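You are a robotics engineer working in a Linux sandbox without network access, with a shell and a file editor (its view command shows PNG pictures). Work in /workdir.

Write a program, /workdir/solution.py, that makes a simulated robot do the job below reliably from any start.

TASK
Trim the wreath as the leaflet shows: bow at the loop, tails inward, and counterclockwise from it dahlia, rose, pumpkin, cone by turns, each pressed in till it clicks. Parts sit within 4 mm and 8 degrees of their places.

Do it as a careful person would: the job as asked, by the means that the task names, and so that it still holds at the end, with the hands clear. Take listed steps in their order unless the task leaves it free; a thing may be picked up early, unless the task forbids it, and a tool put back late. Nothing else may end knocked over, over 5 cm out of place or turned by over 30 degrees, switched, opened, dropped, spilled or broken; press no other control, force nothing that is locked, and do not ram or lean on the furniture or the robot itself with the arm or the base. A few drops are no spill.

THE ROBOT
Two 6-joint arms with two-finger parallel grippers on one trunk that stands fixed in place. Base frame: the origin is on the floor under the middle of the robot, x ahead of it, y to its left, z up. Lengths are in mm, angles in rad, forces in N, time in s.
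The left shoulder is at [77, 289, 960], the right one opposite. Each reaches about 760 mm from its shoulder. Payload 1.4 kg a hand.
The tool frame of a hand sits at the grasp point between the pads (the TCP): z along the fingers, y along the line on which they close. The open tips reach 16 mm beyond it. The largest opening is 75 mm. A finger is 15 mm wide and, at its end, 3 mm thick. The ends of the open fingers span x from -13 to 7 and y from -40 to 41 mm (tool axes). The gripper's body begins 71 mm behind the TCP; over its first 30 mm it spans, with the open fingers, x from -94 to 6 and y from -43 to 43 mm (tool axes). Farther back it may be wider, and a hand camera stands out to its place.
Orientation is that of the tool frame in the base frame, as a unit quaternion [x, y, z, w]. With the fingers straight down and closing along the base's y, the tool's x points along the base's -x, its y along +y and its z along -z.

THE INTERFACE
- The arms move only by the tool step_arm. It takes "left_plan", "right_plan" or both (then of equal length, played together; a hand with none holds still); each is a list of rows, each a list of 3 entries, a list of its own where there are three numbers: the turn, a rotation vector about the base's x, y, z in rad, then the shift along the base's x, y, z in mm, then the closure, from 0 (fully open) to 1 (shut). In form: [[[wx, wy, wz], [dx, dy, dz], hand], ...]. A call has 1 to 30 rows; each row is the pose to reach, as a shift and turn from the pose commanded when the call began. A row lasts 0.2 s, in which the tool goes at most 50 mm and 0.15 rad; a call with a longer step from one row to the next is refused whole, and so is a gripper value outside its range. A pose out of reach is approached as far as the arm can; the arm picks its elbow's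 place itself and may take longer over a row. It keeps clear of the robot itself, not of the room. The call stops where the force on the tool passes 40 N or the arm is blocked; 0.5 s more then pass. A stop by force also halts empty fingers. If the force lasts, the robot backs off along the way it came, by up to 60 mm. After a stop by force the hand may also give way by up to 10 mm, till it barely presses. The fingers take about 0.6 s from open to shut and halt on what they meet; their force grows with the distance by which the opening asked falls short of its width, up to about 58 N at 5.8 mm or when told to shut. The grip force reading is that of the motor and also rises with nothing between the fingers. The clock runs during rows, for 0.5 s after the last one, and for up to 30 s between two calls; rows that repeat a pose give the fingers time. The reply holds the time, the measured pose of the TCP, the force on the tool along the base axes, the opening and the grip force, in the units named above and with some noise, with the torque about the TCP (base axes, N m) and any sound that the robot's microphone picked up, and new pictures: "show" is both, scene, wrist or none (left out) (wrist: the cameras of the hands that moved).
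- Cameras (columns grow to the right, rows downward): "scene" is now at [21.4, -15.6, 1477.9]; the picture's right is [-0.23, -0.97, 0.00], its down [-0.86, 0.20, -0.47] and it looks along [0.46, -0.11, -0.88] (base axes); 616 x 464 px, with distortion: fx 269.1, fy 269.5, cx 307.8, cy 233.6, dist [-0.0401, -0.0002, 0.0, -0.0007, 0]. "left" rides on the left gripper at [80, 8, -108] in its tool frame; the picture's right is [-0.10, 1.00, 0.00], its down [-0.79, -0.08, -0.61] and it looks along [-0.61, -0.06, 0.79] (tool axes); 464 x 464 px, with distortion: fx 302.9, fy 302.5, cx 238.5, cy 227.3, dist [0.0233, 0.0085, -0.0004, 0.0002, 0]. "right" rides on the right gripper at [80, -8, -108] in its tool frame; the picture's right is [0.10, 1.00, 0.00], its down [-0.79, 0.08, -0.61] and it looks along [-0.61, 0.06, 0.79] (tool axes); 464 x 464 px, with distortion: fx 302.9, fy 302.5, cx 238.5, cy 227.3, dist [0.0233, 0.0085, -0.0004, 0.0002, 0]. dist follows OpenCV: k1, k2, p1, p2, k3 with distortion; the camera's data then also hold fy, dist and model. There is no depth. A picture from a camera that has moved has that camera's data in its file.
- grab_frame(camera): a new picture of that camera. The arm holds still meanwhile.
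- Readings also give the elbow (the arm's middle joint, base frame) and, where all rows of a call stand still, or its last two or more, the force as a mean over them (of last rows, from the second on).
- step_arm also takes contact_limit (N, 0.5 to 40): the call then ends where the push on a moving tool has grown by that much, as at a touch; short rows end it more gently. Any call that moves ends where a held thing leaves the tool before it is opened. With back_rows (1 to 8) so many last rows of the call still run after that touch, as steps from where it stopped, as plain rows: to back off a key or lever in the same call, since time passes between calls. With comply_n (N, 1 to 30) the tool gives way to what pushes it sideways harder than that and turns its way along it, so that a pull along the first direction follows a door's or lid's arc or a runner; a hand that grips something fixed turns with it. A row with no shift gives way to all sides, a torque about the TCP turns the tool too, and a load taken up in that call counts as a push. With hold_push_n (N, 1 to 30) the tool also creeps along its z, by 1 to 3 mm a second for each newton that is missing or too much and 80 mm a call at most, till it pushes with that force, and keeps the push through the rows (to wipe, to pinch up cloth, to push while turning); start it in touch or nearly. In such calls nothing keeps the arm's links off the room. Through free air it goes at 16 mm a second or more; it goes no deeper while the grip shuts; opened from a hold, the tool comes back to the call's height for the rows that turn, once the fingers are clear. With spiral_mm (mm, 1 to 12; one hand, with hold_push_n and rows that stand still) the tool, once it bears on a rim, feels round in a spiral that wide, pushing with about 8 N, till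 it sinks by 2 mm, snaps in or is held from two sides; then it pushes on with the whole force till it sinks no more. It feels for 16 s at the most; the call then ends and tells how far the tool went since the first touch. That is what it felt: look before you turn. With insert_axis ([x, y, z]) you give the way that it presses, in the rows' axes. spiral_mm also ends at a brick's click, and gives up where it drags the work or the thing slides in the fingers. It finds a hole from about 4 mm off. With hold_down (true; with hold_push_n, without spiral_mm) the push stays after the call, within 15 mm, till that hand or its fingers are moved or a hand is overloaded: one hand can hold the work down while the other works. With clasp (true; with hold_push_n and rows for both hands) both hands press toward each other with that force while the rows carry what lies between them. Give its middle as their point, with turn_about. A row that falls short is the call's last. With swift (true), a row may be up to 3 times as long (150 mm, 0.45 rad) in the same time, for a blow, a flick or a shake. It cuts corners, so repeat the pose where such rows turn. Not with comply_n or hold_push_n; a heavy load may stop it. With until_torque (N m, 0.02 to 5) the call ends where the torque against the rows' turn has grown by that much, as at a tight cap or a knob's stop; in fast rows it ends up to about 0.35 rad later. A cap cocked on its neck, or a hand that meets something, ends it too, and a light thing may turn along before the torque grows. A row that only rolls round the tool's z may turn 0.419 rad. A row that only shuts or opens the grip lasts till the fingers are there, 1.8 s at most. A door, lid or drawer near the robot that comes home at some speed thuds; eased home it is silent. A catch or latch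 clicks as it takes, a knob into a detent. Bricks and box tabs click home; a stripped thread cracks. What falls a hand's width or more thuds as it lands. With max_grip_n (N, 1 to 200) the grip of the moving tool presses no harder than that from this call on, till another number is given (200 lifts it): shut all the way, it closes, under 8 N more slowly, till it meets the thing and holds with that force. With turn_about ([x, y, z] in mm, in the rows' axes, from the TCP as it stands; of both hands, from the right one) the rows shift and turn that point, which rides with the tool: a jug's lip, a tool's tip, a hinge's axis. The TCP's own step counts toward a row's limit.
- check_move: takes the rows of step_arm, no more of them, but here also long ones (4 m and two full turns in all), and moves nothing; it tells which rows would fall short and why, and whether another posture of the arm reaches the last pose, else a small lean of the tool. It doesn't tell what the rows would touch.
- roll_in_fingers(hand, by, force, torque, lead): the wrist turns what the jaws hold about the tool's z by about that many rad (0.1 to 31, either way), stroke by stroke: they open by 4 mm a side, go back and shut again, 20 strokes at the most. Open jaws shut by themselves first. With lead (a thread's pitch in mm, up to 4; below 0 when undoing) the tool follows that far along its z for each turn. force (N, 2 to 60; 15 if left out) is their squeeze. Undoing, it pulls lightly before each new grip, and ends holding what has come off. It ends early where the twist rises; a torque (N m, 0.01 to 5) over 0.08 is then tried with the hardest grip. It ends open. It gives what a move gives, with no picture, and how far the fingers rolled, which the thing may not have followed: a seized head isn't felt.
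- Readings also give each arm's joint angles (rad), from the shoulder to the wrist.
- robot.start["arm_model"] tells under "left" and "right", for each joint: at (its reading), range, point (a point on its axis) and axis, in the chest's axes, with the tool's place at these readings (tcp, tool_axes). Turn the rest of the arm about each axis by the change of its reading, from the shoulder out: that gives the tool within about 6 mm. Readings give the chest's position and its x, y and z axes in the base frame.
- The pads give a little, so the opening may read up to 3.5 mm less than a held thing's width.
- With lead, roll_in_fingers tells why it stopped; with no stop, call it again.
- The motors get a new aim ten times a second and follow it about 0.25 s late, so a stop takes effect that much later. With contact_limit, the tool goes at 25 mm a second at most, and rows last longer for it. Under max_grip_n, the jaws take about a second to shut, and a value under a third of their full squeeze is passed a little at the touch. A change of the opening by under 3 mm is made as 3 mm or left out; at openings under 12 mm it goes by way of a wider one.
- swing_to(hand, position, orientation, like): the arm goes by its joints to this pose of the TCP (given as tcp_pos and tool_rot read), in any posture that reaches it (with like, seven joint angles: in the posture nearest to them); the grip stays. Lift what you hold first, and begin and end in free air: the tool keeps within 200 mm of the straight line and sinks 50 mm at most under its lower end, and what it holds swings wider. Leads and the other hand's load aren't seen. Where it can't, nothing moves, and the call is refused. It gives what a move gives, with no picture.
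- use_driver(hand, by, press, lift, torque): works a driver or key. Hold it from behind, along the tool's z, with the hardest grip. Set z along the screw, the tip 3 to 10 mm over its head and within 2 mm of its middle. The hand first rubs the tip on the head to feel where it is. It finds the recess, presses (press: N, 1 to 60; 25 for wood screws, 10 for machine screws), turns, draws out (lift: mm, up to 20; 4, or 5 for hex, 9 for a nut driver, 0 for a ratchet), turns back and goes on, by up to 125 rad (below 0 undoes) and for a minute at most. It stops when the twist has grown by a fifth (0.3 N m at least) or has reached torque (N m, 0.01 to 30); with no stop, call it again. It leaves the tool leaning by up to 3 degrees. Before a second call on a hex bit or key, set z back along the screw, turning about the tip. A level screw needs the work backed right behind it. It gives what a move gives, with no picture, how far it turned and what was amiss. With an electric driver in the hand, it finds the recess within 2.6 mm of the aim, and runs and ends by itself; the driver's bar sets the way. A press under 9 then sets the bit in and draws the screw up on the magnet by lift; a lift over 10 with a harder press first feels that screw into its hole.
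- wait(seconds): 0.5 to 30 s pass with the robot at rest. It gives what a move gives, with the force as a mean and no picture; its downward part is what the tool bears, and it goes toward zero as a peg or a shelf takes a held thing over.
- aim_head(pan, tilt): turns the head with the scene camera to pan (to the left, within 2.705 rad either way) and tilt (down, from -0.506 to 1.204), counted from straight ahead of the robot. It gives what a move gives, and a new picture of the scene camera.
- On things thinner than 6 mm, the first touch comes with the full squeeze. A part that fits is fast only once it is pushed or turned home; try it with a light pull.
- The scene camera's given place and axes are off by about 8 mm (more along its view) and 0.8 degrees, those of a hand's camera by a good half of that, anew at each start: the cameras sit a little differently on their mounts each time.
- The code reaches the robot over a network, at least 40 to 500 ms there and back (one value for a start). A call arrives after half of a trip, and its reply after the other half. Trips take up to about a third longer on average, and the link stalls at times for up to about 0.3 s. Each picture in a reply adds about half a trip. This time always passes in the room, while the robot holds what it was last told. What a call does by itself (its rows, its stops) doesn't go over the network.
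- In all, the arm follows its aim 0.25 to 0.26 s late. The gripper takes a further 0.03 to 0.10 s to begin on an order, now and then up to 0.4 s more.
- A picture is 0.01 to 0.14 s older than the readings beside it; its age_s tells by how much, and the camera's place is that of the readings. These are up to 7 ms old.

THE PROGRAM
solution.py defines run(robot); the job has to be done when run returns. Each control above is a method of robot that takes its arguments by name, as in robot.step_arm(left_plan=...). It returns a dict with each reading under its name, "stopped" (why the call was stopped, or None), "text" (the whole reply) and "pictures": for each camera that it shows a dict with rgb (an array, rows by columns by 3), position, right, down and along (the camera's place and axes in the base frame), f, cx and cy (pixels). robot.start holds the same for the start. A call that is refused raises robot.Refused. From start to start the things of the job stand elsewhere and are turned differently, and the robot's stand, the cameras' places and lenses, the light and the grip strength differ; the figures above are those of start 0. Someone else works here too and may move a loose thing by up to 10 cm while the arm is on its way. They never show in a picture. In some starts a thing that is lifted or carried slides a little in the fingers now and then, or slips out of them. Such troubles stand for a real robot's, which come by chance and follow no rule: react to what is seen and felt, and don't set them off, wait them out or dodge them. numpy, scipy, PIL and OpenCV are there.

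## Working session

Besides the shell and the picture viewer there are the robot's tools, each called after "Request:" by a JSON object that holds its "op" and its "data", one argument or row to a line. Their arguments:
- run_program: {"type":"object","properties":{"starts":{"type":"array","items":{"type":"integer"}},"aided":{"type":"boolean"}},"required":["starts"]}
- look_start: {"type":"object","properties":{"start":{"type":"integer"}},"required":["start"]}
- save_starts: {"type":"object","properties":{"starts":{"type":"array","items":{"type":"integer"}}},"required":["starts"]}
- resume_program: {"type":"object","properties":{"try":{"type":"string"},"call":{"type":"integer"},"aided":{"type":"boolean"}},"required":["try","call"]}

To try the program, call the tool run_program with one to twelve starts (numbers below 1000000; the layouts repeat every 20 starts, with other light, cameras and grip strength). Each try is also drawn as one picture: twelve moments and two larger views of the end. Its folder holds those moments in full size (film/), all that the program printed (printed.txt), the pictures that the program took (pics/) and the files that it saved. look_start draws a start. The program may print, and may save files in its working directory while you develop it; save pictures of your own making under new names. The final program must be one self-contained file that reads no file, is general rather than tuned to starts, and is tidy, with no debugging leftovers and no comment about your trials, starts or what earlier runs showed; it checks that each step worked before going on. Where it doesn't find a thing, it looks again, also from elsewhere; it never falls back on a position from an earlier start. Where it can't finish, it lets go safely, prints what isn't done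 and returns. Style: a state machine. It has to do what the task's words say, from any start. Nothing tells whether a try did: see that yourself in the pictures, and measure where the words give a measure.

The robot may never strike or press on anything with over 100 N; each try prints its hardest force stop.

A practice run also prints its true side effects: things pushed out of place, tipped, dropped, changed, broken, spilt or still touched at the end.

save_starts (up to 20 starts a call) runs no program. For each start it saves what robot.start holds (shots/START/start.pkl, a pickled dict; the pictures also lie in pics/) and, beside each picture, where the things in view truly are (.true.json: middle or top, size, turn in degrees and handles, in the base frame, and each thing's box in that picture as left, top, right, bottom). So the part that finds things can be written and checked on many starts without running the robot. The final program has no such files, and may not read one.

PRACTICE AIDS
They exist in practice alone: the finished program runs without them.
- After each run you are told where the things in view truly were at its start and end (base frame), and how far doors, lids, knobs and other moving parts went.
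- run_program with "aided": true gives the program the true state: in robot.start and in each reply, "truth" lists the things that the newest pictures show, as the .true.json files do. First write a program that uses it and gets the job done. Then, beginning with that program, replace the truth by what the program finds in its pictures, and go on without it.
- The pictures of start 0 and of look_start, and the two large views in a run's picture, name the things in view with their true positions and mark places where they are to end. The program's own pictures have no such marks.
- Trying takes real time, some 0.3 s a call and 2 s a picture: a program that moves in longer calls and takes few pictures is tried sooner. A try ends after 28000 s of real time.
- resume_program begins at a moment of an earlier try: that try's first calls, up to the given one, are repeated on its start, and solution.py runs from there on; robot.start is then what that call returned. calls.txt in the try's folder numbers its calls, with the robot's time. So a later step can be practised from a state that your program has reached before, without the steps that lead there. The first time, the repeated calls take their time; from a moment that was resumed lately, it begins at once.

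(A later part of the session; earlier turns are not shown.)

```bash
cd /workdir && cat src/l_plans.py src/i_pilot.py src/h_space.py
```

```text
# ---------------------------------------------------------------- choosing grips, seats and passes

ROUNDABOUT = rad(np.arange(0, 360, 10))
PASS_COST = 1.0
PASS_Z = 905.0


@dataclass
class Grips:
    """Ways to grip a kind of part: the tool's poses in the part's frame and the widths that the fingers read.

    Grips of a family differ only by a turn about the stem of a round part. Only the firm ones can press it in.
    """
    tools: Pose
    widths: np.ndarray
    families: np.ndarray
    firm: np.ndarray
    costs: np.ndarray

    def held(self, kind, index):
        return Part(kind, self.tools[index].inverse())


@functools.cache
def grips_of(kind):
    if kind.round:
        holds = [(kind.waist * UP, ROUNDABOUT, kind.width, 5.0, True, 0.0), (13.5 * UP, ROUNDABOUT, 15.0, 11.0, False, 0.3)]
    else:
        holds = [(kind.waist * UP, rad([90, 270]), kind.width, 9.0, True, 0.0),
                 ([-41.0, 0.0, 23.7], rad([0, 180]), 53.0, 9.0, True, 0.3),
                 ([0.0, 35.0, 32.0], rad([90, 270]), 37.0, 8.0, False, 0.3),
                 ([0.0, -35.0, 32.0], rad([90, 270]), 37.0, 8.0, False, 0.3)]
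    columns = []
    for number, (point, yaws, width, depth, firm, cost) in enumerate(holds):
        yaw, lean = grid_of(yaws, np.arange(-180, 180, 5))
        rot = leaning(yaw, rad(lean))
        tools = Pose(point - depth * rot[..., 2], rot)
        centres, radii = hand_spheres(width + 8)
        clear = (kind.distance(tools.place(centres)) - radii).min(1) > 0
        family = 1000 * number + lean + (0 if kind.round else 10000 * yaw)
        columns.append([np.broadcast_to(column, clear.shape + np.shape(column)[1:])[clear]
                        for column in (tools.pos, rot, width, family, firm, cost)])
    pos, rot, widths, families, firm, costs = map(np.concatenate, zip(*columns))
    return Grips(Pose(pos, rot), widths, np.unique(families, return_inverse=True)[1], firm, costs)


def way_up(tools):
    """The steepest direction in which open fingers slide off what lies between them."""
    closing = tools.rot[..., 1]
    return unit(UP - closing[..., 2:] * closing)


def lifted(tools, opening, load=None):
    """These poses, raised till the hand is in the free air."""
    centres, radii = hand_spheres(opening, load)
    rise = np.maximum(CLUTTER_Z + 14 - (tools.place(centres)[..., 2] - radii).min(-1), 0)
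    direction = way_up(tools) if load is None else UP
    return tools.shifted(direction * (rise / direction[..., 2])[..., None])


def backed(tools, distance):
    return tools.shifted(-distance * tools.rot[..., 2])


def tightness(gap):
    return np.exp(-np.maximum(gap, -30) / 3.0)


def stretch(q):
    return np.exp(-np.maximum(joint_room(q), -1) / 0.1)


@dataclass
class Grasp:
    """A planned pose of a hand, how far it opens there and how it then holds the part."""
    hand: str
    tool: Pose
    opening: float
    width: float
    held: Part
    cost: float


class Planner:
    """Rates poses of the hands among the things on the table; a lower cost is better."""

    def __init__(self, pilot):
        self.pilot, self.body, self.room = pilot, pilot.body, pilot.room
        self.filled = set()
        self.loose = []

    def placed(self):
        return [seated(self.room.ring, hole) for hole in sorted(self.filled)]

    def free_holes(self, kind):
        return [hole for hole, due in enumerate(HOLE_KINDS) if due is kind and hole not in self.filled]

    def sockets(self):
        free = np.delete(self.room.ring.holes(), sorted(self.filled), 0)
        return np.vstack([free] + [rack.holes() for rack in self.room.racks])

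    def pose_costs(self, hand, tools, openings):
        """For a hand that comes down to these poses."""
        model = self.body.models[hand]
        costs, openings = np.full(len(tools.pos), np.inf), np.broadcast_to(openings, len(tools.pos))
        good = np.flatnonzero((tools.rot[:, 2, 2] < -0.4) & (np.abs(tools.rot[:, 2, 1]) < 0.55))
        good = good[joint_room(model.joints(tools[good])) > 0]
        good = good[joint_room(model.joints(lifted(tools[good], openings[good]))) > 0]
        q = model.joints(tools[good])
        centres, radii = arm_spheres(model, q, openings[good])
        fixed = (np.minimum(room_distance(self.room, centres), table_distance(self.room, centres)) - radii).min(1)
        fixed = np.minimum(fixed, own_arm_gap(hand, q, centres, radii))
        good, q, centres, fixed = (values[fixed > -1] for values in (good, q, centres, fixed))
        swept = centres[:, None] + way_up(tools[good])[:, None, None] * np.array([0.0, 12.0, 26.0])[:, None, None]
        placed, loose = ((parts_distance(parts, swept) - radii).min((1, 2)) for parts in (self.placed(), self.loose))
        costs[good] = tightness(fixed) + tightness(placed) + tightness(0.6 * loose + 2) + stretch(q)
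        return costs

    def seat_costs(self, hand, hole, tools, widths):
        """For setting a part into a hole; a lean of about 30 degrees shows the peg and presses well."""
        ring = self.room.ring
        nearness = norm(ring.holes()[:, :2] - arm_base(OTHER[hand])[:2]) - norm(ring.holes()[:, :2] - arm_base(hand)[:2])
        better_left = 0.002 * (nearness[self.free_holes(HOLE_KINDS[hole])].max() - nearness[hole])
        lean = np.arctan2(-tools.rot[:, 2, 0], -tools.rot[:, 2, 2])
        return self.pose_costs(hand, tools, widths + 8) + min(better_left, 0.5) + (lean - rad(28)) ** 2

    def grip_costs(self, hand, kind):
        """For each grip, the cost of setting a part that this hand holds so into the best of its holes."""
        grips = grips_of(kind)
        best = np.full(grips.families.max() + 1, np.inf)
        for hole in self.free_holes(kind):
            tools = seated(self.room.ring, hole).pose @ grips.tools[grips.firm]
            np.minimum.at(best, grips.families[grips.firm], self.seat_costs(hand, hole, tools, grips.widths[grips.firm]))
        return best[grips.families] + grips.costs

    def best_seat(self, hand, held):
        """The cost, the hole and the part's axes there for what a hand holds."""
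        options = []
        for hole in self.free_holes(held.kind):
            seat = seated(self.room.ring, hole).pose
            rots = seat.rot @ axis_turn(2, rad(np.arange(0, 360, 4) if held.kind.round else [0.0]))
            tools = Pose(seat.pos, rots) @ held.pose.inverse()
            costs = self.seat_costs(hand, hole, tools, self.body.width(hand))
            options.append((costs.min(), hole, rots[costs.argmin()]))
        return min(options, key=lambda option: option[0])

    def best_grasp(self, hand, part, shunned=()):
        """How a hand best takes a part from the table; a lying one may be met askew."""
        kind, grips = part.kind, grips_of(part.kind)
        upright = kind.round and angle_between(part.axis, UP) < rad(20)
        if kind.round and not upright:
            part = Part(kind, Pose(part.pose.pos, frame(part.axis, np.cross(UP, part.axis))))
        passed = PASS_COST + min(self.grip_costs(OTHER[hand], kind).min(), PASS_COST + 0.5)
        onward = np.minimum(self.grip_costs(hand, kind), passed + grips.costs)
        index, skew, margin = grid_of(np.flatnonzero(grips.firm | (not kind.round)),
                                      rad([0] if upright else [0, -15, 15, -30, 30, -45, 45]), [11.0, 20.0])
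        tools = part.pose @ grips.tools[index]
        tools = Pose(tools.pos + (tools.rot - axis_turn(2, skew) @ tools.rot)[..., 2] * 5.0, axis_turn(2, skew) @ tools.rot)
        openings = np.minimum(grips.widths[index] + margin, FULL_OPENING)
        costs = self.pose_costs(hand, tools, openings) + onward[index] + (skew / rad(35)) ** 2
        good = np.flatnonzero(np.isfinite(costs))
        centres, radii = hand_spheres(openings[good])
        costs[good] += tightness((part.distance(tools[good].place(centres)) - radii).min(1))
        for tool in shunned:
            costs[good] += np.exp(-(tools[good].gap(tool)[1] / 0.3) ** 2) * (tools[good].gap(tool)[0] < 20)
        i = costs.argmin()
        return Grasp(hand, tools[i], openings[i], grips.widths[index[i]], part.on(tools[i].inverse()), costs[i])

    def best_pass(self, giver, held):
        """The giver's pose and the other hand's grasp for passing a part above the ring, or None."""
        taker, kind, grips = OTHER[giver], held.kind, grips_of(held.kind)
        from_below = grips.tools.rot[:, 2, 2] > (-0.1 if kind.round else -1)
        back = PASS_COST + self.grip_costs(giver, kind).min() + grips.costs + np.where(from_below, 0.0, 1.0)
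        costs = np.minimum(self.grip_costs(taker, kind), np.minimum(back, 4.0))
        index = np.arange(len(costs))[::2 if kind.round else 1]
        tools, width = held.pose @ grips.tools, self.body.width(giver)
        gaps = np.full(len(costs), np.inf)
        for mine, my_back, theirs, their_back in ((0, 0, 14, 0), (12, 0, 0, 0), (0, 0, 14, 12), (12, 12, 0, 0),
                                                  (0, 0, 14, 30), (12, 30, 0, 0)):
            centres, radii = hand_spheres(grips.widths[index] + theirs)
            centres = (backed(tools[index], their_back).place(centres) + my_back * UP).astype(np.float32)
            gaps[index] = np.minimum(gaps[index], sphere_gaps(centres, radii, *map(np.float32, hand_spheres(width + mine))))
            index = index[gaps[index] > 0.5]
        costs[index] += 1.5 * tightness(gaps[index])
        index = index[np.argsort(costs[index])[:80]]
        middle = lift(self.room.ring.where[:2], PASS_Z)
        swing, lean, roll, nearer = grid_of(rad(np.arange(-50, 51, 25)), rad(np.arange(10, 111, 20)),
                                            rad(np.arange(-120, 121, 24)), [0.0, 60.0])
        givers = Pose(middle - np.outer(nearer, [1.0, 0.0, -0.4]), leaning(outward(giver, middle) + swing, lean, roll))
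        givers = givers[joint_room(self.body.models[giver].joints(backed(givers, 55))) > 0.05]
        q = self.body.models[giver].joints(givers)
        good = (joint_room(q) > 0.05) & (self.pilot.air(giver, q, mind_other=False) > 5)
        which, index = grid_of(np.flatnonzero(good), index)
        takers = givers[which] @ tools[index]
        taken, before = (self.body.models[taker].joints(backed(takers, distance)) for distance in (0, 55))
        costs = costs[index] + stretch(q[which]) + np.maximum(stretch(taken), stretch(before))
        for i in np.argsort(costs)[:600]:
            if min(joint_room(taken[i]), joint_room(before[i])) > 0 and self._arms_clear(giver, q[which[i]], taken[i]):
                width = grips.widths[index[i]]
                return givers[which[i]], Grasp(taker, takers[i], width + 14, width, grips.held(kind, index[i]), costs[i])
        return None

    def _arms_clear(self, giver, q, taken):
        """Whether the taker is in the free air and each arm's links are clear of the other arm."""
        taker = OTHER[giver]
        return (self.pilot.air(taker, taken, mind_other=False) > 5
                and sphere_gaps(*link_spheres(giver, q), *self.pilot.spheres(taker, taken)) > 8
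                and sphere_gaps(*link_spheres(taker, taken), *self.pilot.spheres(giver, q)) > 8)
# ---------------------------------------------------------------- finding ways and viewpoints

REST = np.array([0.0, -0.25, 1.65, 0.2, np.pi / 2, 0.0])


def grid_of(*axes):
    return [values.ravel() for values in np.meshgrid(*axes, indexing="ij")]


def in_open_view(local):
    """Whether points in a hand camera's axes fall into the picture and clear of the open hand."""
    x, y = np.moveaxis(local[..., :2] / np.maximum(local[..., 2:], 1e-3), -1, 0)
    return (np.abs(x) < 0.68) & (y > -0.68) & ((y < -0.16) | ((np.abs(x) < 0.18) & (y < 0.3)))


class Pilot:
    """Moves the arms through the free air above the things on the table."""

    def __init__(self, body):
        self.body = body
        self.room = None
        self.loads = dict.fromkeys(HANDS)

    def spheres(self, hand, q=None, opening=None):
        return arm_spheres(self.body.models[hand], self.body.q(hand) if q is None else q,
                           self.body.width(hand) if opening is None else opening, self.loads[hand])

    def air(self, hand, q, opening=None, mind_other=True):
        """The room that an arm has at these joint angles."""
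        centres, radii = self.spheres(hand, q, opening)
        distance = np.minimum(centres[..., 2] - CLUTTER_Z, room_distance(self.room, centres))
        room = np.minimum((distance - radii).min(-1), own_arm_gap(hand, q, centres, radii))
        if mind_other:
            room = np.minimum(room, sphere_gaps(centres, radii, *self.spheres(OTHER[hand])))
        return room

    def _free(self, hand, start, goal, margin):
        """Whether the straight way in joint space keeps the margin, or at least what its ends have."""
        shares = np.linspace(0, 1, 3 + int(np.abs(goal - start).max() / 0.045))[:, None]
        room = self.air(hand, start + shares * (goal - start))
        along = np.abs(goal - start).max() * shares[:, 0]
        needed = np.minimum.reduce([room[0] - 2 + 40 * along, room[-1] - 2 + 40 * along[::-1], np.full(len(room), margin)])
        return (room >= needed).all()

    def way(self, hand, goal, margin=12.0):
        """Joint angles to pass on a free way to the goal, or None."""
        start = self.body.q(hand)
        if self._free(hand, start, goal, margin):
            return [goal]
        random = np.random.default_rng(0)
        share = random.uniform(size=(500, 1))
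        spread = random.uniform(0.1, 0.6, (500, 1)) * random.normal(size=(500, 6))
        stops = np.vstack([start + share * (goal - start) + spread, REST])
        stops = stops[(joint_room(stops) > 0) & (self.air(hand, stops) > margin)]
        stops = stops[np.argsort(norm(stops - start) + norm(stops - goal))]
        stops = np.vstack([stops[:50], stops[50::8], REST])
        near, far = [], []
        for stop in stops:
            reached, leads = self._free(hand, start, stop, margin), self._free(hand, stop, goal, margin)
            if reached and leads:
                return [stop, goal]
            near += [stop] * int(reached)
            far += [stop] * int(leads)
        for first, second in itertools.product(near[:8] + near[-2:], far[:8] + far[-2:]):
            if self._free(hand, first, second, margin):
                return [first, second, goal]
        return None

    def travel(self, hand, goal, pace=1.0):
        """Goes to these joint angles; tells whether it got there."""
        for attempt in range(2):
            way = self.way(hand, goal)
            if way is None or self.body.follow(hand, way, pace=pace, rest=1):
                return False
            if np.abs(self.body.q(hand) - goal).max() < 0.045:
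                return True
        return False

    def rest(self, hand):
        if np.abs(self.body.q(hand) - REST).max() < 0.06:
            return True
        return self.travel(hand, REST) if self.room else not self.body.follow(hand, [REST])

    def viewpoints(self, hand, target, distances, margin=12.0, mind_other=True):
        """Joint angles and camera poses from which the open hand's camera sees a point."""
        model = self.body.models[hand]
        swing, lean, roll, distance, drop = grid_of(rad(np.arange(-90, 91, 18)), rad(np.arange(-20, 81, 10)),
                                                    rad(np.arange(-90, 91, 30)), distances, [0.42, 0.2])
        rot = leaning(outward(hand, target) + swing, lean, roll)
        mount = model.mount()
        sight = unit(np.c_[0 * drop, -drop, 1 + 0 * drop]) * distance[:, None]
        tools = Pose(target - apply(rot, mount.place(sight)), rot)
        q = model.joints(tools)
        good = np.flatnonzero((joint_room(q) > 0.03) & (tools.pos[:, 2] > CLUTTER_Z))
        good = good[self.air(hand, q[good], mind_other=mind_other) > margin]
        return q[good], tools[good] @ mount
# ---------------------------------------------------------------- free space

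CLUTTER_Z = 822.0
PLATE_MIDDLE, PLATE_HALF = np.array([50.0, 0.0, 870.0]), np.array([114.0, 412.0, 24.0])
FINGER_SECTIONS = np.array([[16, -6, 6, 2.5], [0, -20, 7, 6], [-20, -38, 8, 11], [-40, -57, 9, 20],
                            [-50, -88, 10, 24], [-66, -92, 11, 24]], float)


def finger_spheres():
    spheres = []
    for z in (14.5, 10.5, 6, 1, -5, -12, -20, -30, -42, -57):
        low, high, thick = (np.interp(-z, -FINGER_SECTIONS[:, 0], column) for column in FINGER_SECTIONS.T[1:])
        count = 2 + int((high - low - thick) / max(6.0, 1.1 * thick))
        spheres += [(x, thick / 2, z, thick / 2) for x in np.linspace(low + thick / 2, high - thick / 2, count)]
    return np.array(spheres)


FINGER = finger_spheres()
PALM = np.array([(x, y, -75, 16) for x in (-80, -56, -32, -8) for y in (-28, 0, 28)]
                + [(-44, 0, z, 33) for z in (-100, -125, -150)]
                + [(-85, 0, -97, 20), (88, 0, -118, 25), (55, 0, -117, 14), (30, 0, -117, 14), (5, 0, -117, 14)], float)


def hand_spheres(opening, load=None):
    """Centres and radii of spheres that fill a hand and what it holds, in the tool's frame."""
    spheres = np.vstack([FINGER, FINGER * [1, -1, 1, 1], PALM])
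    if load is not None:
        centres, radii = load.kind.spheres()
        spheres = np.vstack([spheres, np.c_[load.pose.place(centres), radii]])
    slides = np.zeros((len(spheres), 3))
    slides[:2 * len(FINGER), 1] = np.repeat([0.5, -0.5], len(FINGER))
    return spheres[:, :3] + np.multiply.outer(opening, slides), spheres[:, 3]


def link_spheres(hand, q):
    """Centres and radii of spheres that fill the arm behind the hand."""
    shoulder, elbow, wrist, flange = np.moveaxis(forward(hand, q)[1], -2, 0)
    across = np.cross(UP, wrist - arm_base(hand))
    motor = flange + 62.0 * unit(np.cross(flange - wrist, across))
    centres = [flange, motor, wrist, elbow, (shoulder + elbow) / 2] + [wrist + s * (elbow - wrist) for s in (.25, .5, .75)]
    return np.stack(centres, -2), np.array([45.0, 42.0, 64.0, 66.0, 50.0, 52.0, 52.0, 52.0])


def arm_spheres(model, q, opening, load=None):
    centres, radii = hand_spheres(opening, load)
    links, link_radii = link_spheres(model.hand, q)
    return np.concatenate([model.tool(q).place(centres), links], -2), np.r_[radii, link_radii]


def sphere_gaps(centres, radii, others, other_radii):
    """The smallest gap between two sets of spheres."""
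    square = ((centres ** 2).sum(-1)[..., :, None] + (others ** 2).sum(-1)[..., None, :]
              - 2 * centres @ np.swapaxes(others, -1, -2))
    return (np.sqrt(np.maximum(square, 0)) - radii[:, None] - other_radii).min((-1, -2))


def own_arm_gap(hand, q, centres, radii):
    """Between the palm, as part of an arm's spheres, and the foot and upper link of that arm."""
    palm = slice(2 * len(FINGER), 2 * len(FINGER) + len(PALM))
    shoulder, elbow = np.moveaxis(forward(hand, q)[1], -2, 0)[:2]
    links = np.stack([shoulder - 60 * UP, shoulder, shoulder + (elbow - shoulder) / 3], -2)
    return sphere_gaps(centres[..., palm, :], radii[palm], links, np.array([72.0, 72.0, 60.0]))


def room_distance(room, points):
    """To the wall, the leaflet, the robot's own plate and whatever stands on the next table."""
    x, y = np.moveaxis(in_plan(room.leaflet, points[..., :2]), -1, 0)
    rise, z = unit(LEAFLET_RISE), points[..., 2] - TABLE_Z
    leaflet = np.maximum.reduce([z * rise[0] - x * rise[2], np.abs(y) - LEAFLET_WIDTH / 2, z - LEAFLET_RISE[2]]) - 12
    neighbour = np.maximum(room.left - points[..., 1], z - 170)
    return np.minimum.reduce([points[..., 1] - room.wall, leaflet, neighbour,
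                              box_distance(points - PLATE_MIDDLE, PLATE_HALF)])


def table_distance(room, points):
    """To the table and the boards on it."""
    xy, z = points[..., :2], points[..., 2]
    near = [z - TABLE_Z,
            np.maximum(ring_distance(xy - room.ring.where[:2]), z - BOARD_Z),
            np.maximum(box_distance(in_plan(room.block, xy), BLOCK_HALF[:2]), z - TABLE_Z - 2 * BLOCK_HALF[2])]
    near += [np.maximum(box_distance(in_plan(rack.where, xy), RACK_HALF), z - BOARD_Z) for rack in room.racks]
    return np.minimum.reduce(near)


def parts_distance(parts, points):
    flat = points.reshape(-1, 3)
    distance = np.full(len(flat), 99.0)
    low = np.flatnonzero(flat[:, 2] < CLUTTER_Z + 40)
    x, y = flat[low, :2].T
    for part in parts:
        close = low[(np.abs(x - part.middle[0]) < 80) & (np.abs(y - part.middle[1]) < 80)]
        distance[close] = np.minimum(distance[close], part.distance(flat[close]))
    return distance.reshape(points.shape[:-1])
```

```bash
cd /workdir && cat src/g_parts.py src/j_sight.py
```

```text
# ---------------------------------------------------------------- the parts

PEG_LENGTH = 14.0


@dataclass
class Piece:
    """A convex piece of a part; rough tells how far the true edge strays from it."""
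    colour: str
    rough: float
    corners: np.ndarray


def turned(colour, rough, *outline):
    """A round piece whose outline lists heights with their radii."""
    spokes = axis_turn(2, np.linspace(0, 2 * np.pi, 24, endpoint=False))[..., 0]
    return Piece(colour, rough, np.concatenate([radius * spokes + height * UP for height, radius in outline]))


def ribbons(corners):
    return [Piece("red", 0.7, np.array(corners, float) * [1, side, 1]) for side in (1, -1)]


PEG = turned("green", 0.15, (0, 0.8), (0.9, 2.1), (3, 3), (PEG_LENGTH, 3))
COLLAR = turned("green", 0.3, (PEG_LENGTH, 7.5), (21, 7.5))
SEPALS = turned("green", 3.0, (21, 9), (27, 6))


class Kind:
    """A sort of part, with the origin at the peg's tip and z up the stem.

    The waist is the height at which the head is gripped, the width what the fingers then read.
    """
    CELL = 1.5

    def __init__(self, name, waist, width, head, leaves=()):
        self.name, self.waist, self.width, self.head = name, waist, width, head
        self.colour = head[0].colour
        self.round = len(head) == 1
        self.pieces = [PEG, COLLAR, *leaves, *head]
        self.corners = np.concatenate([piece.corners for piece in self.pieces])
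        self.low = self.corners.min(0) - 30
        steps = [np.arange(low, high + 30, self.CELL) for low, high in zip(self.low, self.corners.max(0))]
        cells = np.stack(np.meshgrid(*steps, indexing="ij"), -1)
        solid = np.zeros(cells.shape[:3], bool)
        for piece in self.pieces:
            near = ((cells > piece.corners.min(0) - 1) & (cells < piece.corners.max(0) + 1)).all(-1)
            planes = np.unique(ConvexHull(piece.corners).equations.round(4), axis=0)
            solid[near] |= (cells[near] @ planes[:, :3].T + planes[:, 3]).max(1) < 0.4
        outside, inside = ndimage.distance_transform_edt(~solid), ndimage.distance_transform_edt(solid)
        self.distances = (self.CELL * np.where(solid, 0.5 - inside, outside - 0.5)).astype(np.float32)

    def distance(self, local):
        index = np.moveaxis((local - self.low) / self.CELL, -1, 0)
        return ndimage.map_coordinates(self.distances, index, order=1, cval=99.0)

    def spheres(self):
        """Centres and radii of spheres that fill the part."""
        spheres = [(0, 0, 3, 4), (0, 0, 10, 4), (0, 0, 17, 9)]
        for piece in self.head:
            middle = (piece.corners.min(0) + piece.corners.max(0)) / 2
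            spheres.append((*middle, norm(piece.corners - middle).max()))
        return np.array(spheres)[:, :3], np.array(spheres)[:, 3]


DAHLIA = Kind("dahlia", 30.0, 46.0, [turned("red", 2.5, (25, 8), (27, 20), (32, 21), (38, 15), (42, 6))], [SEPALS])
ROSE = Kind("rose", 37.0, 38.0, [turned("pale", 3.0, (26, 7), (28, 12), (32, 17), (39, 20), (44, 15), (47, 8))], [SEPALS])
PUMPKIN = Kind("pumpkin", 35.0, 41.0, [turned("orange", 0.8, (20, 9), (21.5, 14), (24, 18), (29, 21), (35, 22), (41, 20.5),
                                              (46, 16.5), (49, 10))])
CONE = Kind("cone", 42.0, 41.0, [turned("brown", 2.0, (21, 9), (27, 16), (36, 19.5), (48, 19), (58, 15), (66, 9), (70, 3))])
KNOT = Piece("red", 0.5, np.array([(x, y, z) for inset, heights in ((0, (24, 39.5)), (3, (21, 42.5))) for z in heights
                                   for a, b in ((10.4 - inset, 5.8 - inset), (7.4 - inset, 8.8 - inset))
                                   for x in (a, -a) for y in (b, -b)], float))
LOOPS = ribbons([(side * half, y, z) for y, half, *heights in ((8, 8.5, 26.7, 35.4), (24, 14.9, 24, 40.2),
                                                               (36, 18.3, 24.5, 39.8), (42.1, 18.8, 30, 33))
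                 for side in (1, -1) for z in heights])
TAILS = [piece for edge in (((-9.3, -1.1), (-49.2, 8.4)), ((-6.1, 12.3), (-43.6, 26.9)))
         for piece in ribbons([(x, y, z) for x, y in (*edge, (-41.7, 15.8), (-7.7, 5.6)) for z in (23.2, 24.2)])]
BOW = Kind("bow", 33.0, 21.0, [KNOT, *LOOPS, *TAILS])
KINDS = [DAHLIA, ROSE, PUMPKIN, CONE, BOW]
HOLE_KINDS = [BOW] + [DAHLIA, ROSE, PUMPKIN, CONE] * 4


@dataclass(eq=False)
class Part:
    """A part and its pose, on the table or in a hand's frame."""
    kind: Kind
    pose: Pose

    @property
    def middle(self):
        return self.pose.place(self.kind.waist * UP)

    @property
    def axis(self):
        return self.pose.rot[:, 2]

    def distance(self, points):
        return self.kind.distance((points - self.pose.pos) @ self.pose.rot)

    def on(self, pose):
        """The same part, given in the frame around this pose."""
        return Part(self.kind, pose @ self.pose)

    def nudged(self, step):
        """Turned about its middle by step[:3] and shifted by step[3:]."""
        rot = turn(step[:3]) @ self.pose.rot
        return Part(self.kind, Pose(self.middle + step[3:] - self.kind.waist * rot[:, 2], rot))


def seated(ring, hole):
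    """The part that belongs in a hole of the ring, at its place."""
    return Part(HOLE_KINDS[hole], Pose(ring.holes()[hole] - PEG_LENGTH * UP, ring.pose().rot))
# ---------------------------------------------------------------- seeing parts

def soft(value, width):
    return np.clip(0.5 + value / width, 0, 1)


def crinkle(light, plain, sigma):
    """How much the brightness varies on a small scale, among the plain pixels alone."""
    def mean(image, width):
        return blur(image * plain, width) / (blur(plain, width) + 1e-3)
    return mean(np.abs(mean(light, sigma / 3) - mean(light, sigma)), sigma)


def colour_maps(image):
    """How surely each pixel has each of the parts' colours; one half where the dark hands may hide it."""
    red, green, blue = np.moveaxis(blur(image, 0.7), 2, 0)
    total = red + green + blue + 0.06
    hue = (green - blue) / np.maximum(red - blue, 0.02)
    strength = (red - blue) / (red + 0.02)
    chroma = (np.maximum.reduce([red, green, blue]) - np.minimum.reduce([red, green, blue])) / total
    warm = np.minimum(soft(hue - 0.16, 0.1), soft(0.6 - hue, 0.1))
    grey = np.minimum(soft(0.07 - chroma, 0.04), soft(green - 0.3, 0.1))
    petals = crinkle(np.log(image.mean(2) + 0.02), cv2.erode(np.float32(grey > 0.5), disc(1)), 3.0)
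    maps = {"green": soft((green - np.maximum(red, blue)) / total - 0.025, 0.04),
            "red": soft((red - green - 3 * np.maximum(green - blue, 0)) / total - 0.07, 0.08),
            "orange": np.minimum.reduce([warm, soft(strength - 0.54, 0.12), soft(red - 0.4, 0.1)]),
            "brown": np.minimum.reduce([warm, soft(strength - 0.2, 0.12), soft(0.44 - red, 0.16)]),
            "pale": grey * (0.2 + 0.8 * soft(petals - 0.024, 0.02))}
    for name in ("brown", "pale"):
        maps[name] = cv2.morphologyEx(maps[name], cv2.MORPH_CLOSE, disc(2))
    hidden = 0.5 * np.minimum(soft(0.06 - chroma, 0.03), soft(0.36 - green, 0.12))
    return {name: np.maximum(sure, hidden).astype(np.float32) for name, sure in maps.items()}


def hand_mask(view, tool, opening):
    """Where a hand at this pose covers the picture."""
    finger = np.array([(x, opening / 2 + y, z) for z, low, high, thick in FINGER_SECTIONS
                       for x in (low, high) for y in (0, thick)])
    palm = np.array(list(itertools.product([-94.0, 8.0], [-43.0, 43.0], [-88.0, -60.0])))
    mask = np.zeros(view.rgb.shape[:2], np.uint8)
    for corners in (finger, finger * [1, -1, 1], palm):
        cv2.fillConvexPoly(mask, cv2.convexHull(view.project(tool.place(corners)).astype(np.int32)), 1)
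    return cv2.dilate(mask, disc(3)) > 0


class Sight:
    """A view's colours, with the camera's pose in the frame in which a part is sought and how far off that may be."""

    def __init__(self, view, white, hands=(), frame=None, doubt=0.5):
        self.view, self.doubt = view, doubt
        self.camera = view.pose if frame is None else frame.inverse() @ view.pose
        self.image = view.rgb.astype(np.float32) / np.float32(white)
        self.maps = colour_maps(self.image)
        for tool, opening in hands:
            covered = hand_mask(view, tool, opening)
            self.maps["brown"][covered] = self.maps["pale"][covered] = 0.5

    def project(self, points):
        return self.view.pixels((points - self.camera.pos) @ self.camera.rot)

    def scale(self, point):
        """Pixels for a millimetre at this point."""
        return self.view.focal[0] / max(norm(point - self.camera.pos), 30.0)


def outline(part, sight):
    """Points on the visible edges of a part's pieces, with their normals in the picture and their pieces."""
    pieces, scale = part.kind.pieces, sight.scale(part.middle)
    corners = [part.pose.place(piece.corners) for piece in pieces]
    corners = [c[cv2.convexHull(sight.project(c).astype(np.float32), returnPoints=False)[:, 0]] for c in corners]
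    hulls = [sight.project(c) for c in corners]
    sides = [unit(np.roll(hull, -1, 0) - hull) @ [[0, -1], [1, 0]] for hull in hulls]
    found = []
    for i, piece in enumerate(pieces):
        loop = np.vstack([corners[i], corners[i][:1]])
        run = np.r_[0, np.cumsum(norm(np.diff(sight.project(loop), axis=0)))]
        marks = np.arange(0, run[-1], scale * (0.8 + piece.rough))
        points = np.stack([np.interp(marks, run, column) for column in loop.T], 1)
        normals = sides[i][np.searchsorted(run, marks, "right") - 1]
        beside = sight.project(points) + 1.2 * scale * normals
        sightline = points[:, None] + unit(sight.camera.pos - points)[:, None] * np.arange(3.0, 60, 3)[:, None]
        shown = part.distance(sightline).min(1) > -1.3
        for j, other in enumerate(pieces):
            if j != i and other.colour == piece.colour:
                shown &= ((beside[:, None] - hulls[j]) * sides[j]).sum(-1).max(1) > 0
        found.append((points[shown], normals[shown], np.full(shown.sum(), i)))
    return [np.concatenate(column) for column in zip(*found)]


def find_edges(part, sight, reach):
    """For a part's outline: how far out each true edge lies (in mm) and how clear it is."""
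    points, normals, index = outline(part, sight)
    offsets, clear = np.zeros(len(points)), np.zeros(len(points))
    for i, piece in enumerate(part.kind.pieces):
        mine = index == i
        if not mine.any():
            continue
        start, outwards = sight.project(points[mine])[:, None], normals[mine][:, None] * sight.scale(part.middle)
        side = int(4 * (2.6 + piece.rough / 2))
        count = int(4 * (reach + 0.5 + 1.5 * piece.rough)) + side
        steps = np.arange(-count, count + 1) / 4
        profiles = sample(sight.maps[piece.colour], start + outwards * steps[:, None], 0.5)
        kernel = np.sin(np.pi * np.arange(-side, side + 1) / side)
        change = np.lib.stride_tricks.sliding_window_view(profiles, len(kernel), 1) @ (-2 * kernel / np.abs(kernel).sum())
        best = (change - 0.15 * np.abs(steps[side:-side] / steps[-side])).argmax(1)
        found = steps[side + best]
        clear[mine] = soft(change[np.arange(len(best)), best] - 0.58, 0.16) * (best > 0) * (best < change.shape[1] - 1)
        if piece.rough < 1:
            colours = sample(sight.image, start + outwards * (found[:, None] + np.linspace(-2.4, 2.4, 17))[..., None])
            inner, outer = colours[:, :3].mean(1, keepdims=True), colours[:, -3:].mean(1, keepdims=True)
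            contrast = ((inner - outer) ** 2).sum(-1)
            shares = np.clip(((colours[:, 3:-3] - outer) * (inner - outer)).sum(-1) / (contrast + 1e-6), 0, 1)
            found = found + (contrast[:, 0] > 0.02) * 0.3 * (shares - 0.5).sum(1)
        offsets[mine] = found
    return points, normals, index, offsets, clear


def likeness(part, sight, floor=-np.inf):
    """The area of a part's picture that has the due colours, less the area that hasn't: of its head and its stem."""
    labels = np.zeros(sight.image.shape[:2], np.uint8)
    pieces = part.kind.pieces
    for piece in pieces if part.pose.local(sight.camera.pos)[2] > 23 else pieces[::-1]:
        corners = np.maximum(part.pose.place(piece.corners), [-np.inf, -np.inf, floor])
        hull = cv2.convexHull(np.int32(8 * sight.project(corners)))
        cv2.fillConvexPoly(labels, hull, 2 if piece.colour == "green" else 1, shift=3)
    return np.array([(2 * sight.maps[colour][labels == label] - 1).sum() for label, colour
                     in ((1, part.kind.colour), (2, "green"))]) / sight.scale(part.middle) ** 2


@dataclass
class Fit:
    """A part fitted to pictures: the covariance of its turn and shift, and how much of its head and stem was seen."""
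    part: Part
    cover: np.ndarray
    head: float
    stem: float

    @property
    def tilt_doubt(self):
        across = self.part.pose.rot[:, :2 if self.part.kind.round else 3]
        return np.sqrt(np.linalg.eigvalsh(across.T @ self.cover[:3, :3] @ across)[-1])

    @property
    def place_doubt(self):
        return np.sqrt(np.linalg.eigvalsh(self.cover[3:, 3:])[-1])


def spread(angle, shift):
    return np.diag(np.r_[np.broadcast_to(angle, 3), np.broadcast_to(shift, 3)] ** 2)


def fit_part(guess, cover, sights, reaches=(5.0, 4.0, 3.0, 2.0, 1.5, 1.0, 1.0)):
    """Moves a part from a guess, which may be off by this covariance, till its edges lie on those in the pictures."""
    size = 6 + 3 * len(sights)
    prior = np.diag(np.r_[np.zeros(6), np.repeat([sight.doubt ** -2 for sight in sights], 3)])
    prior[:6, :6] = np.linalg.inv(cover)
    roughs = np.array([piece.rough for piece in guess.kind.pieces])
    state, part = np.zeros(size), guess
    for reach in reaches:
        normal, pull, seen = prior.copy(), -prior @ state, []
        for n, sight in enumerate(sights):
            own = slice(6 + 3 * n, 9 + 3 * n)
            moved = part.nudged(np.r_[np.zeros(3), state[own]])
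            points, normals, index, offsets, clear = find_edges(moved, sight, reach)
            shifts = sight.project(points[:, None] + np.eye(3)) - sight.project(points)[:, None]
            outwards = (shifts * normals[:, None]).sum(-1) / sight.scale(part.middle)
            slopes = np.zeros((len(points), size))
            slopes[:, :3], slopes[:, 3:6], slopes[:, own] = np.cross(points - moved.middle, outwards), outwards, outwards
            noise = np.hypot(roughs[index], 0.5 / sight.scale(part.middle))
            agree = clear / (1 + (offsets / (1.5 * noise + 0.5 * (reach - 1))) ** 2)
            weight = agree / (2 * noise + 0.5 * (reach - 1)) ** 2
            normal += slopes.T @ (slopes * weight[:, None])
            pull += slopes.T @ (offsets * weight)
            seen.append((agree, index))
        step = np.linalg.solve(normal, pull)
        state, part = state + step, part.nudged(step[:6])
    agree, index = (np.concatenate(column) for column in zip(*seen))
    head = index >= len(roughs) - len(guess.kind.head)
    return Fit(part, np.linalg.inv(normal)[:6, :6], agree[head].sum() / max(head.sum(), 1), agree[index < 2].sum())


def postures(kind):
    """Axes in which a part may lie."""
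    if kind.round:
        share, yaw = np.linspace(1, -1, 260), 2.4 * np.arange(260)
        return axis_turn(2, yaw) @ axis_turn(1, np.arccos(share))
    yaw, pitch, roll = grid_of(rad(np.arange(0, 360, 12)), rad([-26, -8, 8, 30]), rad([-32, -12, 0, 12, 32, 180]))
    return axis_turn(2, yaw) @ axis_turn(1, pitch) @ axis_turn(0, roll)


def probes(kind):
    """Points about a part's middle that are to show its colour (positive weight), not to show it, or to be green."""
    points = np.random.default_rng(1).uniform(kind.corners.min(0) - 12, kind.corners.max(0) + 12, (4000, 3))
    depth = kind.distance(points)
    inside = points[(depth < (-2 if kind.round else 0.5)) & (points[:, 2] > 24)][:36]
    outside = points[(depth > 5) & (depth < 9) & (points[:, 2] > 20)][:24]
    stem = np.outer([2.0, 7.0, 12.0, 17.0, 20.0], UP)
    return [(0, 1.0, inside), (0, -0.6, outside), (1, 0.5 if kind.round else 0.1, stem)]


def seek_part(kind, sights, centre, reach, sockets=None, expected=None):
    """The best fit of a part whose middle is within a reach of the centre, however it lies, and its likeness.

    With sockets, the holes that it may stand in, it is sought on the table and is upright in case of doubt.
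    An expected part, too, wins in case of doubt.
    """
    cell, rim = 3.0, 21
    count = np.ceil(np.broadcast_to(reach, 3) / cell).astype(int)
    cells = centre + cell * np.stack(np.meshgrid(*[np.arange(-n - rim, n + rim + 1) for n in count], indexing="ij"), -1)
    votes = np.ones((2,) + cells.shape[:3], np.float32)
    for sight in sights:
        head, green = (blur(sight.maps[name], 1.2 * sight.scale(centre)) for name in (kind.colour, "green"))
        both = np.dstack([head, np.maximum(np.minimum(1.4 * green, 1), 0.4 * head)])
        votes = np.minimum(votes, np.moveaxis(sample(both, sight.project(cells), 0.5), -1, 0))
    rots, cells = postures(kind), cells[rim:-rim, rim:-rim, rim:-rim]
    scores = np.zeros((len(rots), *cells.shape[:3]), np.float32)
    for layer, weight, points in probes(kind):
        shifts = rim + np.round((points - kind.waist * UP) @ np.swapaxes(rots, 1, 2) / cell).astype(int).clip(-rim, rim)
        windows = np.lib.stride_tricks.sliding_window_view(votes[layer] * np.float32(weight / len(points)), cells.shape[:3])
        for shift in np.swapaxes(shifts, 0, 1):
            scores += windows[tuple(shift.T)]
    if sockets is not None:
        above = cells[0, 0, :, 2] + ((kind.corners - kind.waist * UP) @ rots[:, 2].T).min(0)[:, None] - TABLE_Z
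        scores -= (0.03 * np.maximum(-3 - above, 0) + 0.004 * np.maximum(above - 7, 0))[:, None, None]
    flat = scores.reshape(len(rots), -1)
    best, places, found = flat.max(1), cells.reshape(-1, 3)[flat.argmax(1)], []

    def consider(guess, cover, floor=-np.inf, favour=1.0):
        fit = fit_part(guess, cover, sights)
        if favour == 1 and sockets is not None and kind.round and angle_between(fit.part.axis, UP) < rad(35):
            return
        score = np.mean([likeness(fit.part, sight, floor) for sight in sights], 0) @ [1.0, 2.0]
        found.append((score + (favour - 1) * abs(score), fit))

    if expected is not None:
        consider(expected, spread(0.15, 4.0), favour=1.15)
    if sockets is not None and kind.round:
        nearest = sockets[norm(sockets - places[0]).argmin()]
        if norm((nearest - places[0])[:2]) < 10:
            consider(Part(kind, Pose(nearest - RACK_DEPTH * UP, rots[0])), spread(0.004, [1.5, 1.5, 0.5]), BOARD_Z, 1.2)
        else:
            consider(Part(kind, Pose(lift(places[0, :2], TABLE_Z), rots[0])), spread(0.004, [6.0, 6.0, 0.7]), favour=1.15)
    for attempt in range(4):
        i = best.argmax()
        consider(Part(kind, Pose(places[i] - kind.waist * rots[i, :, 2], rots[i])), spread(0.25, 6.0))
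        alike = angle_between(rots[..., 2], rots[i, :, 2]) < 0.4
        best[alike & (kind.round | (angle_between(rots[..., 0], rots[i, :, 0]) < 0.4))] = -np.inf
    score, fit = max(found, key=lambda pair: pair[0])
    return fit, score
```

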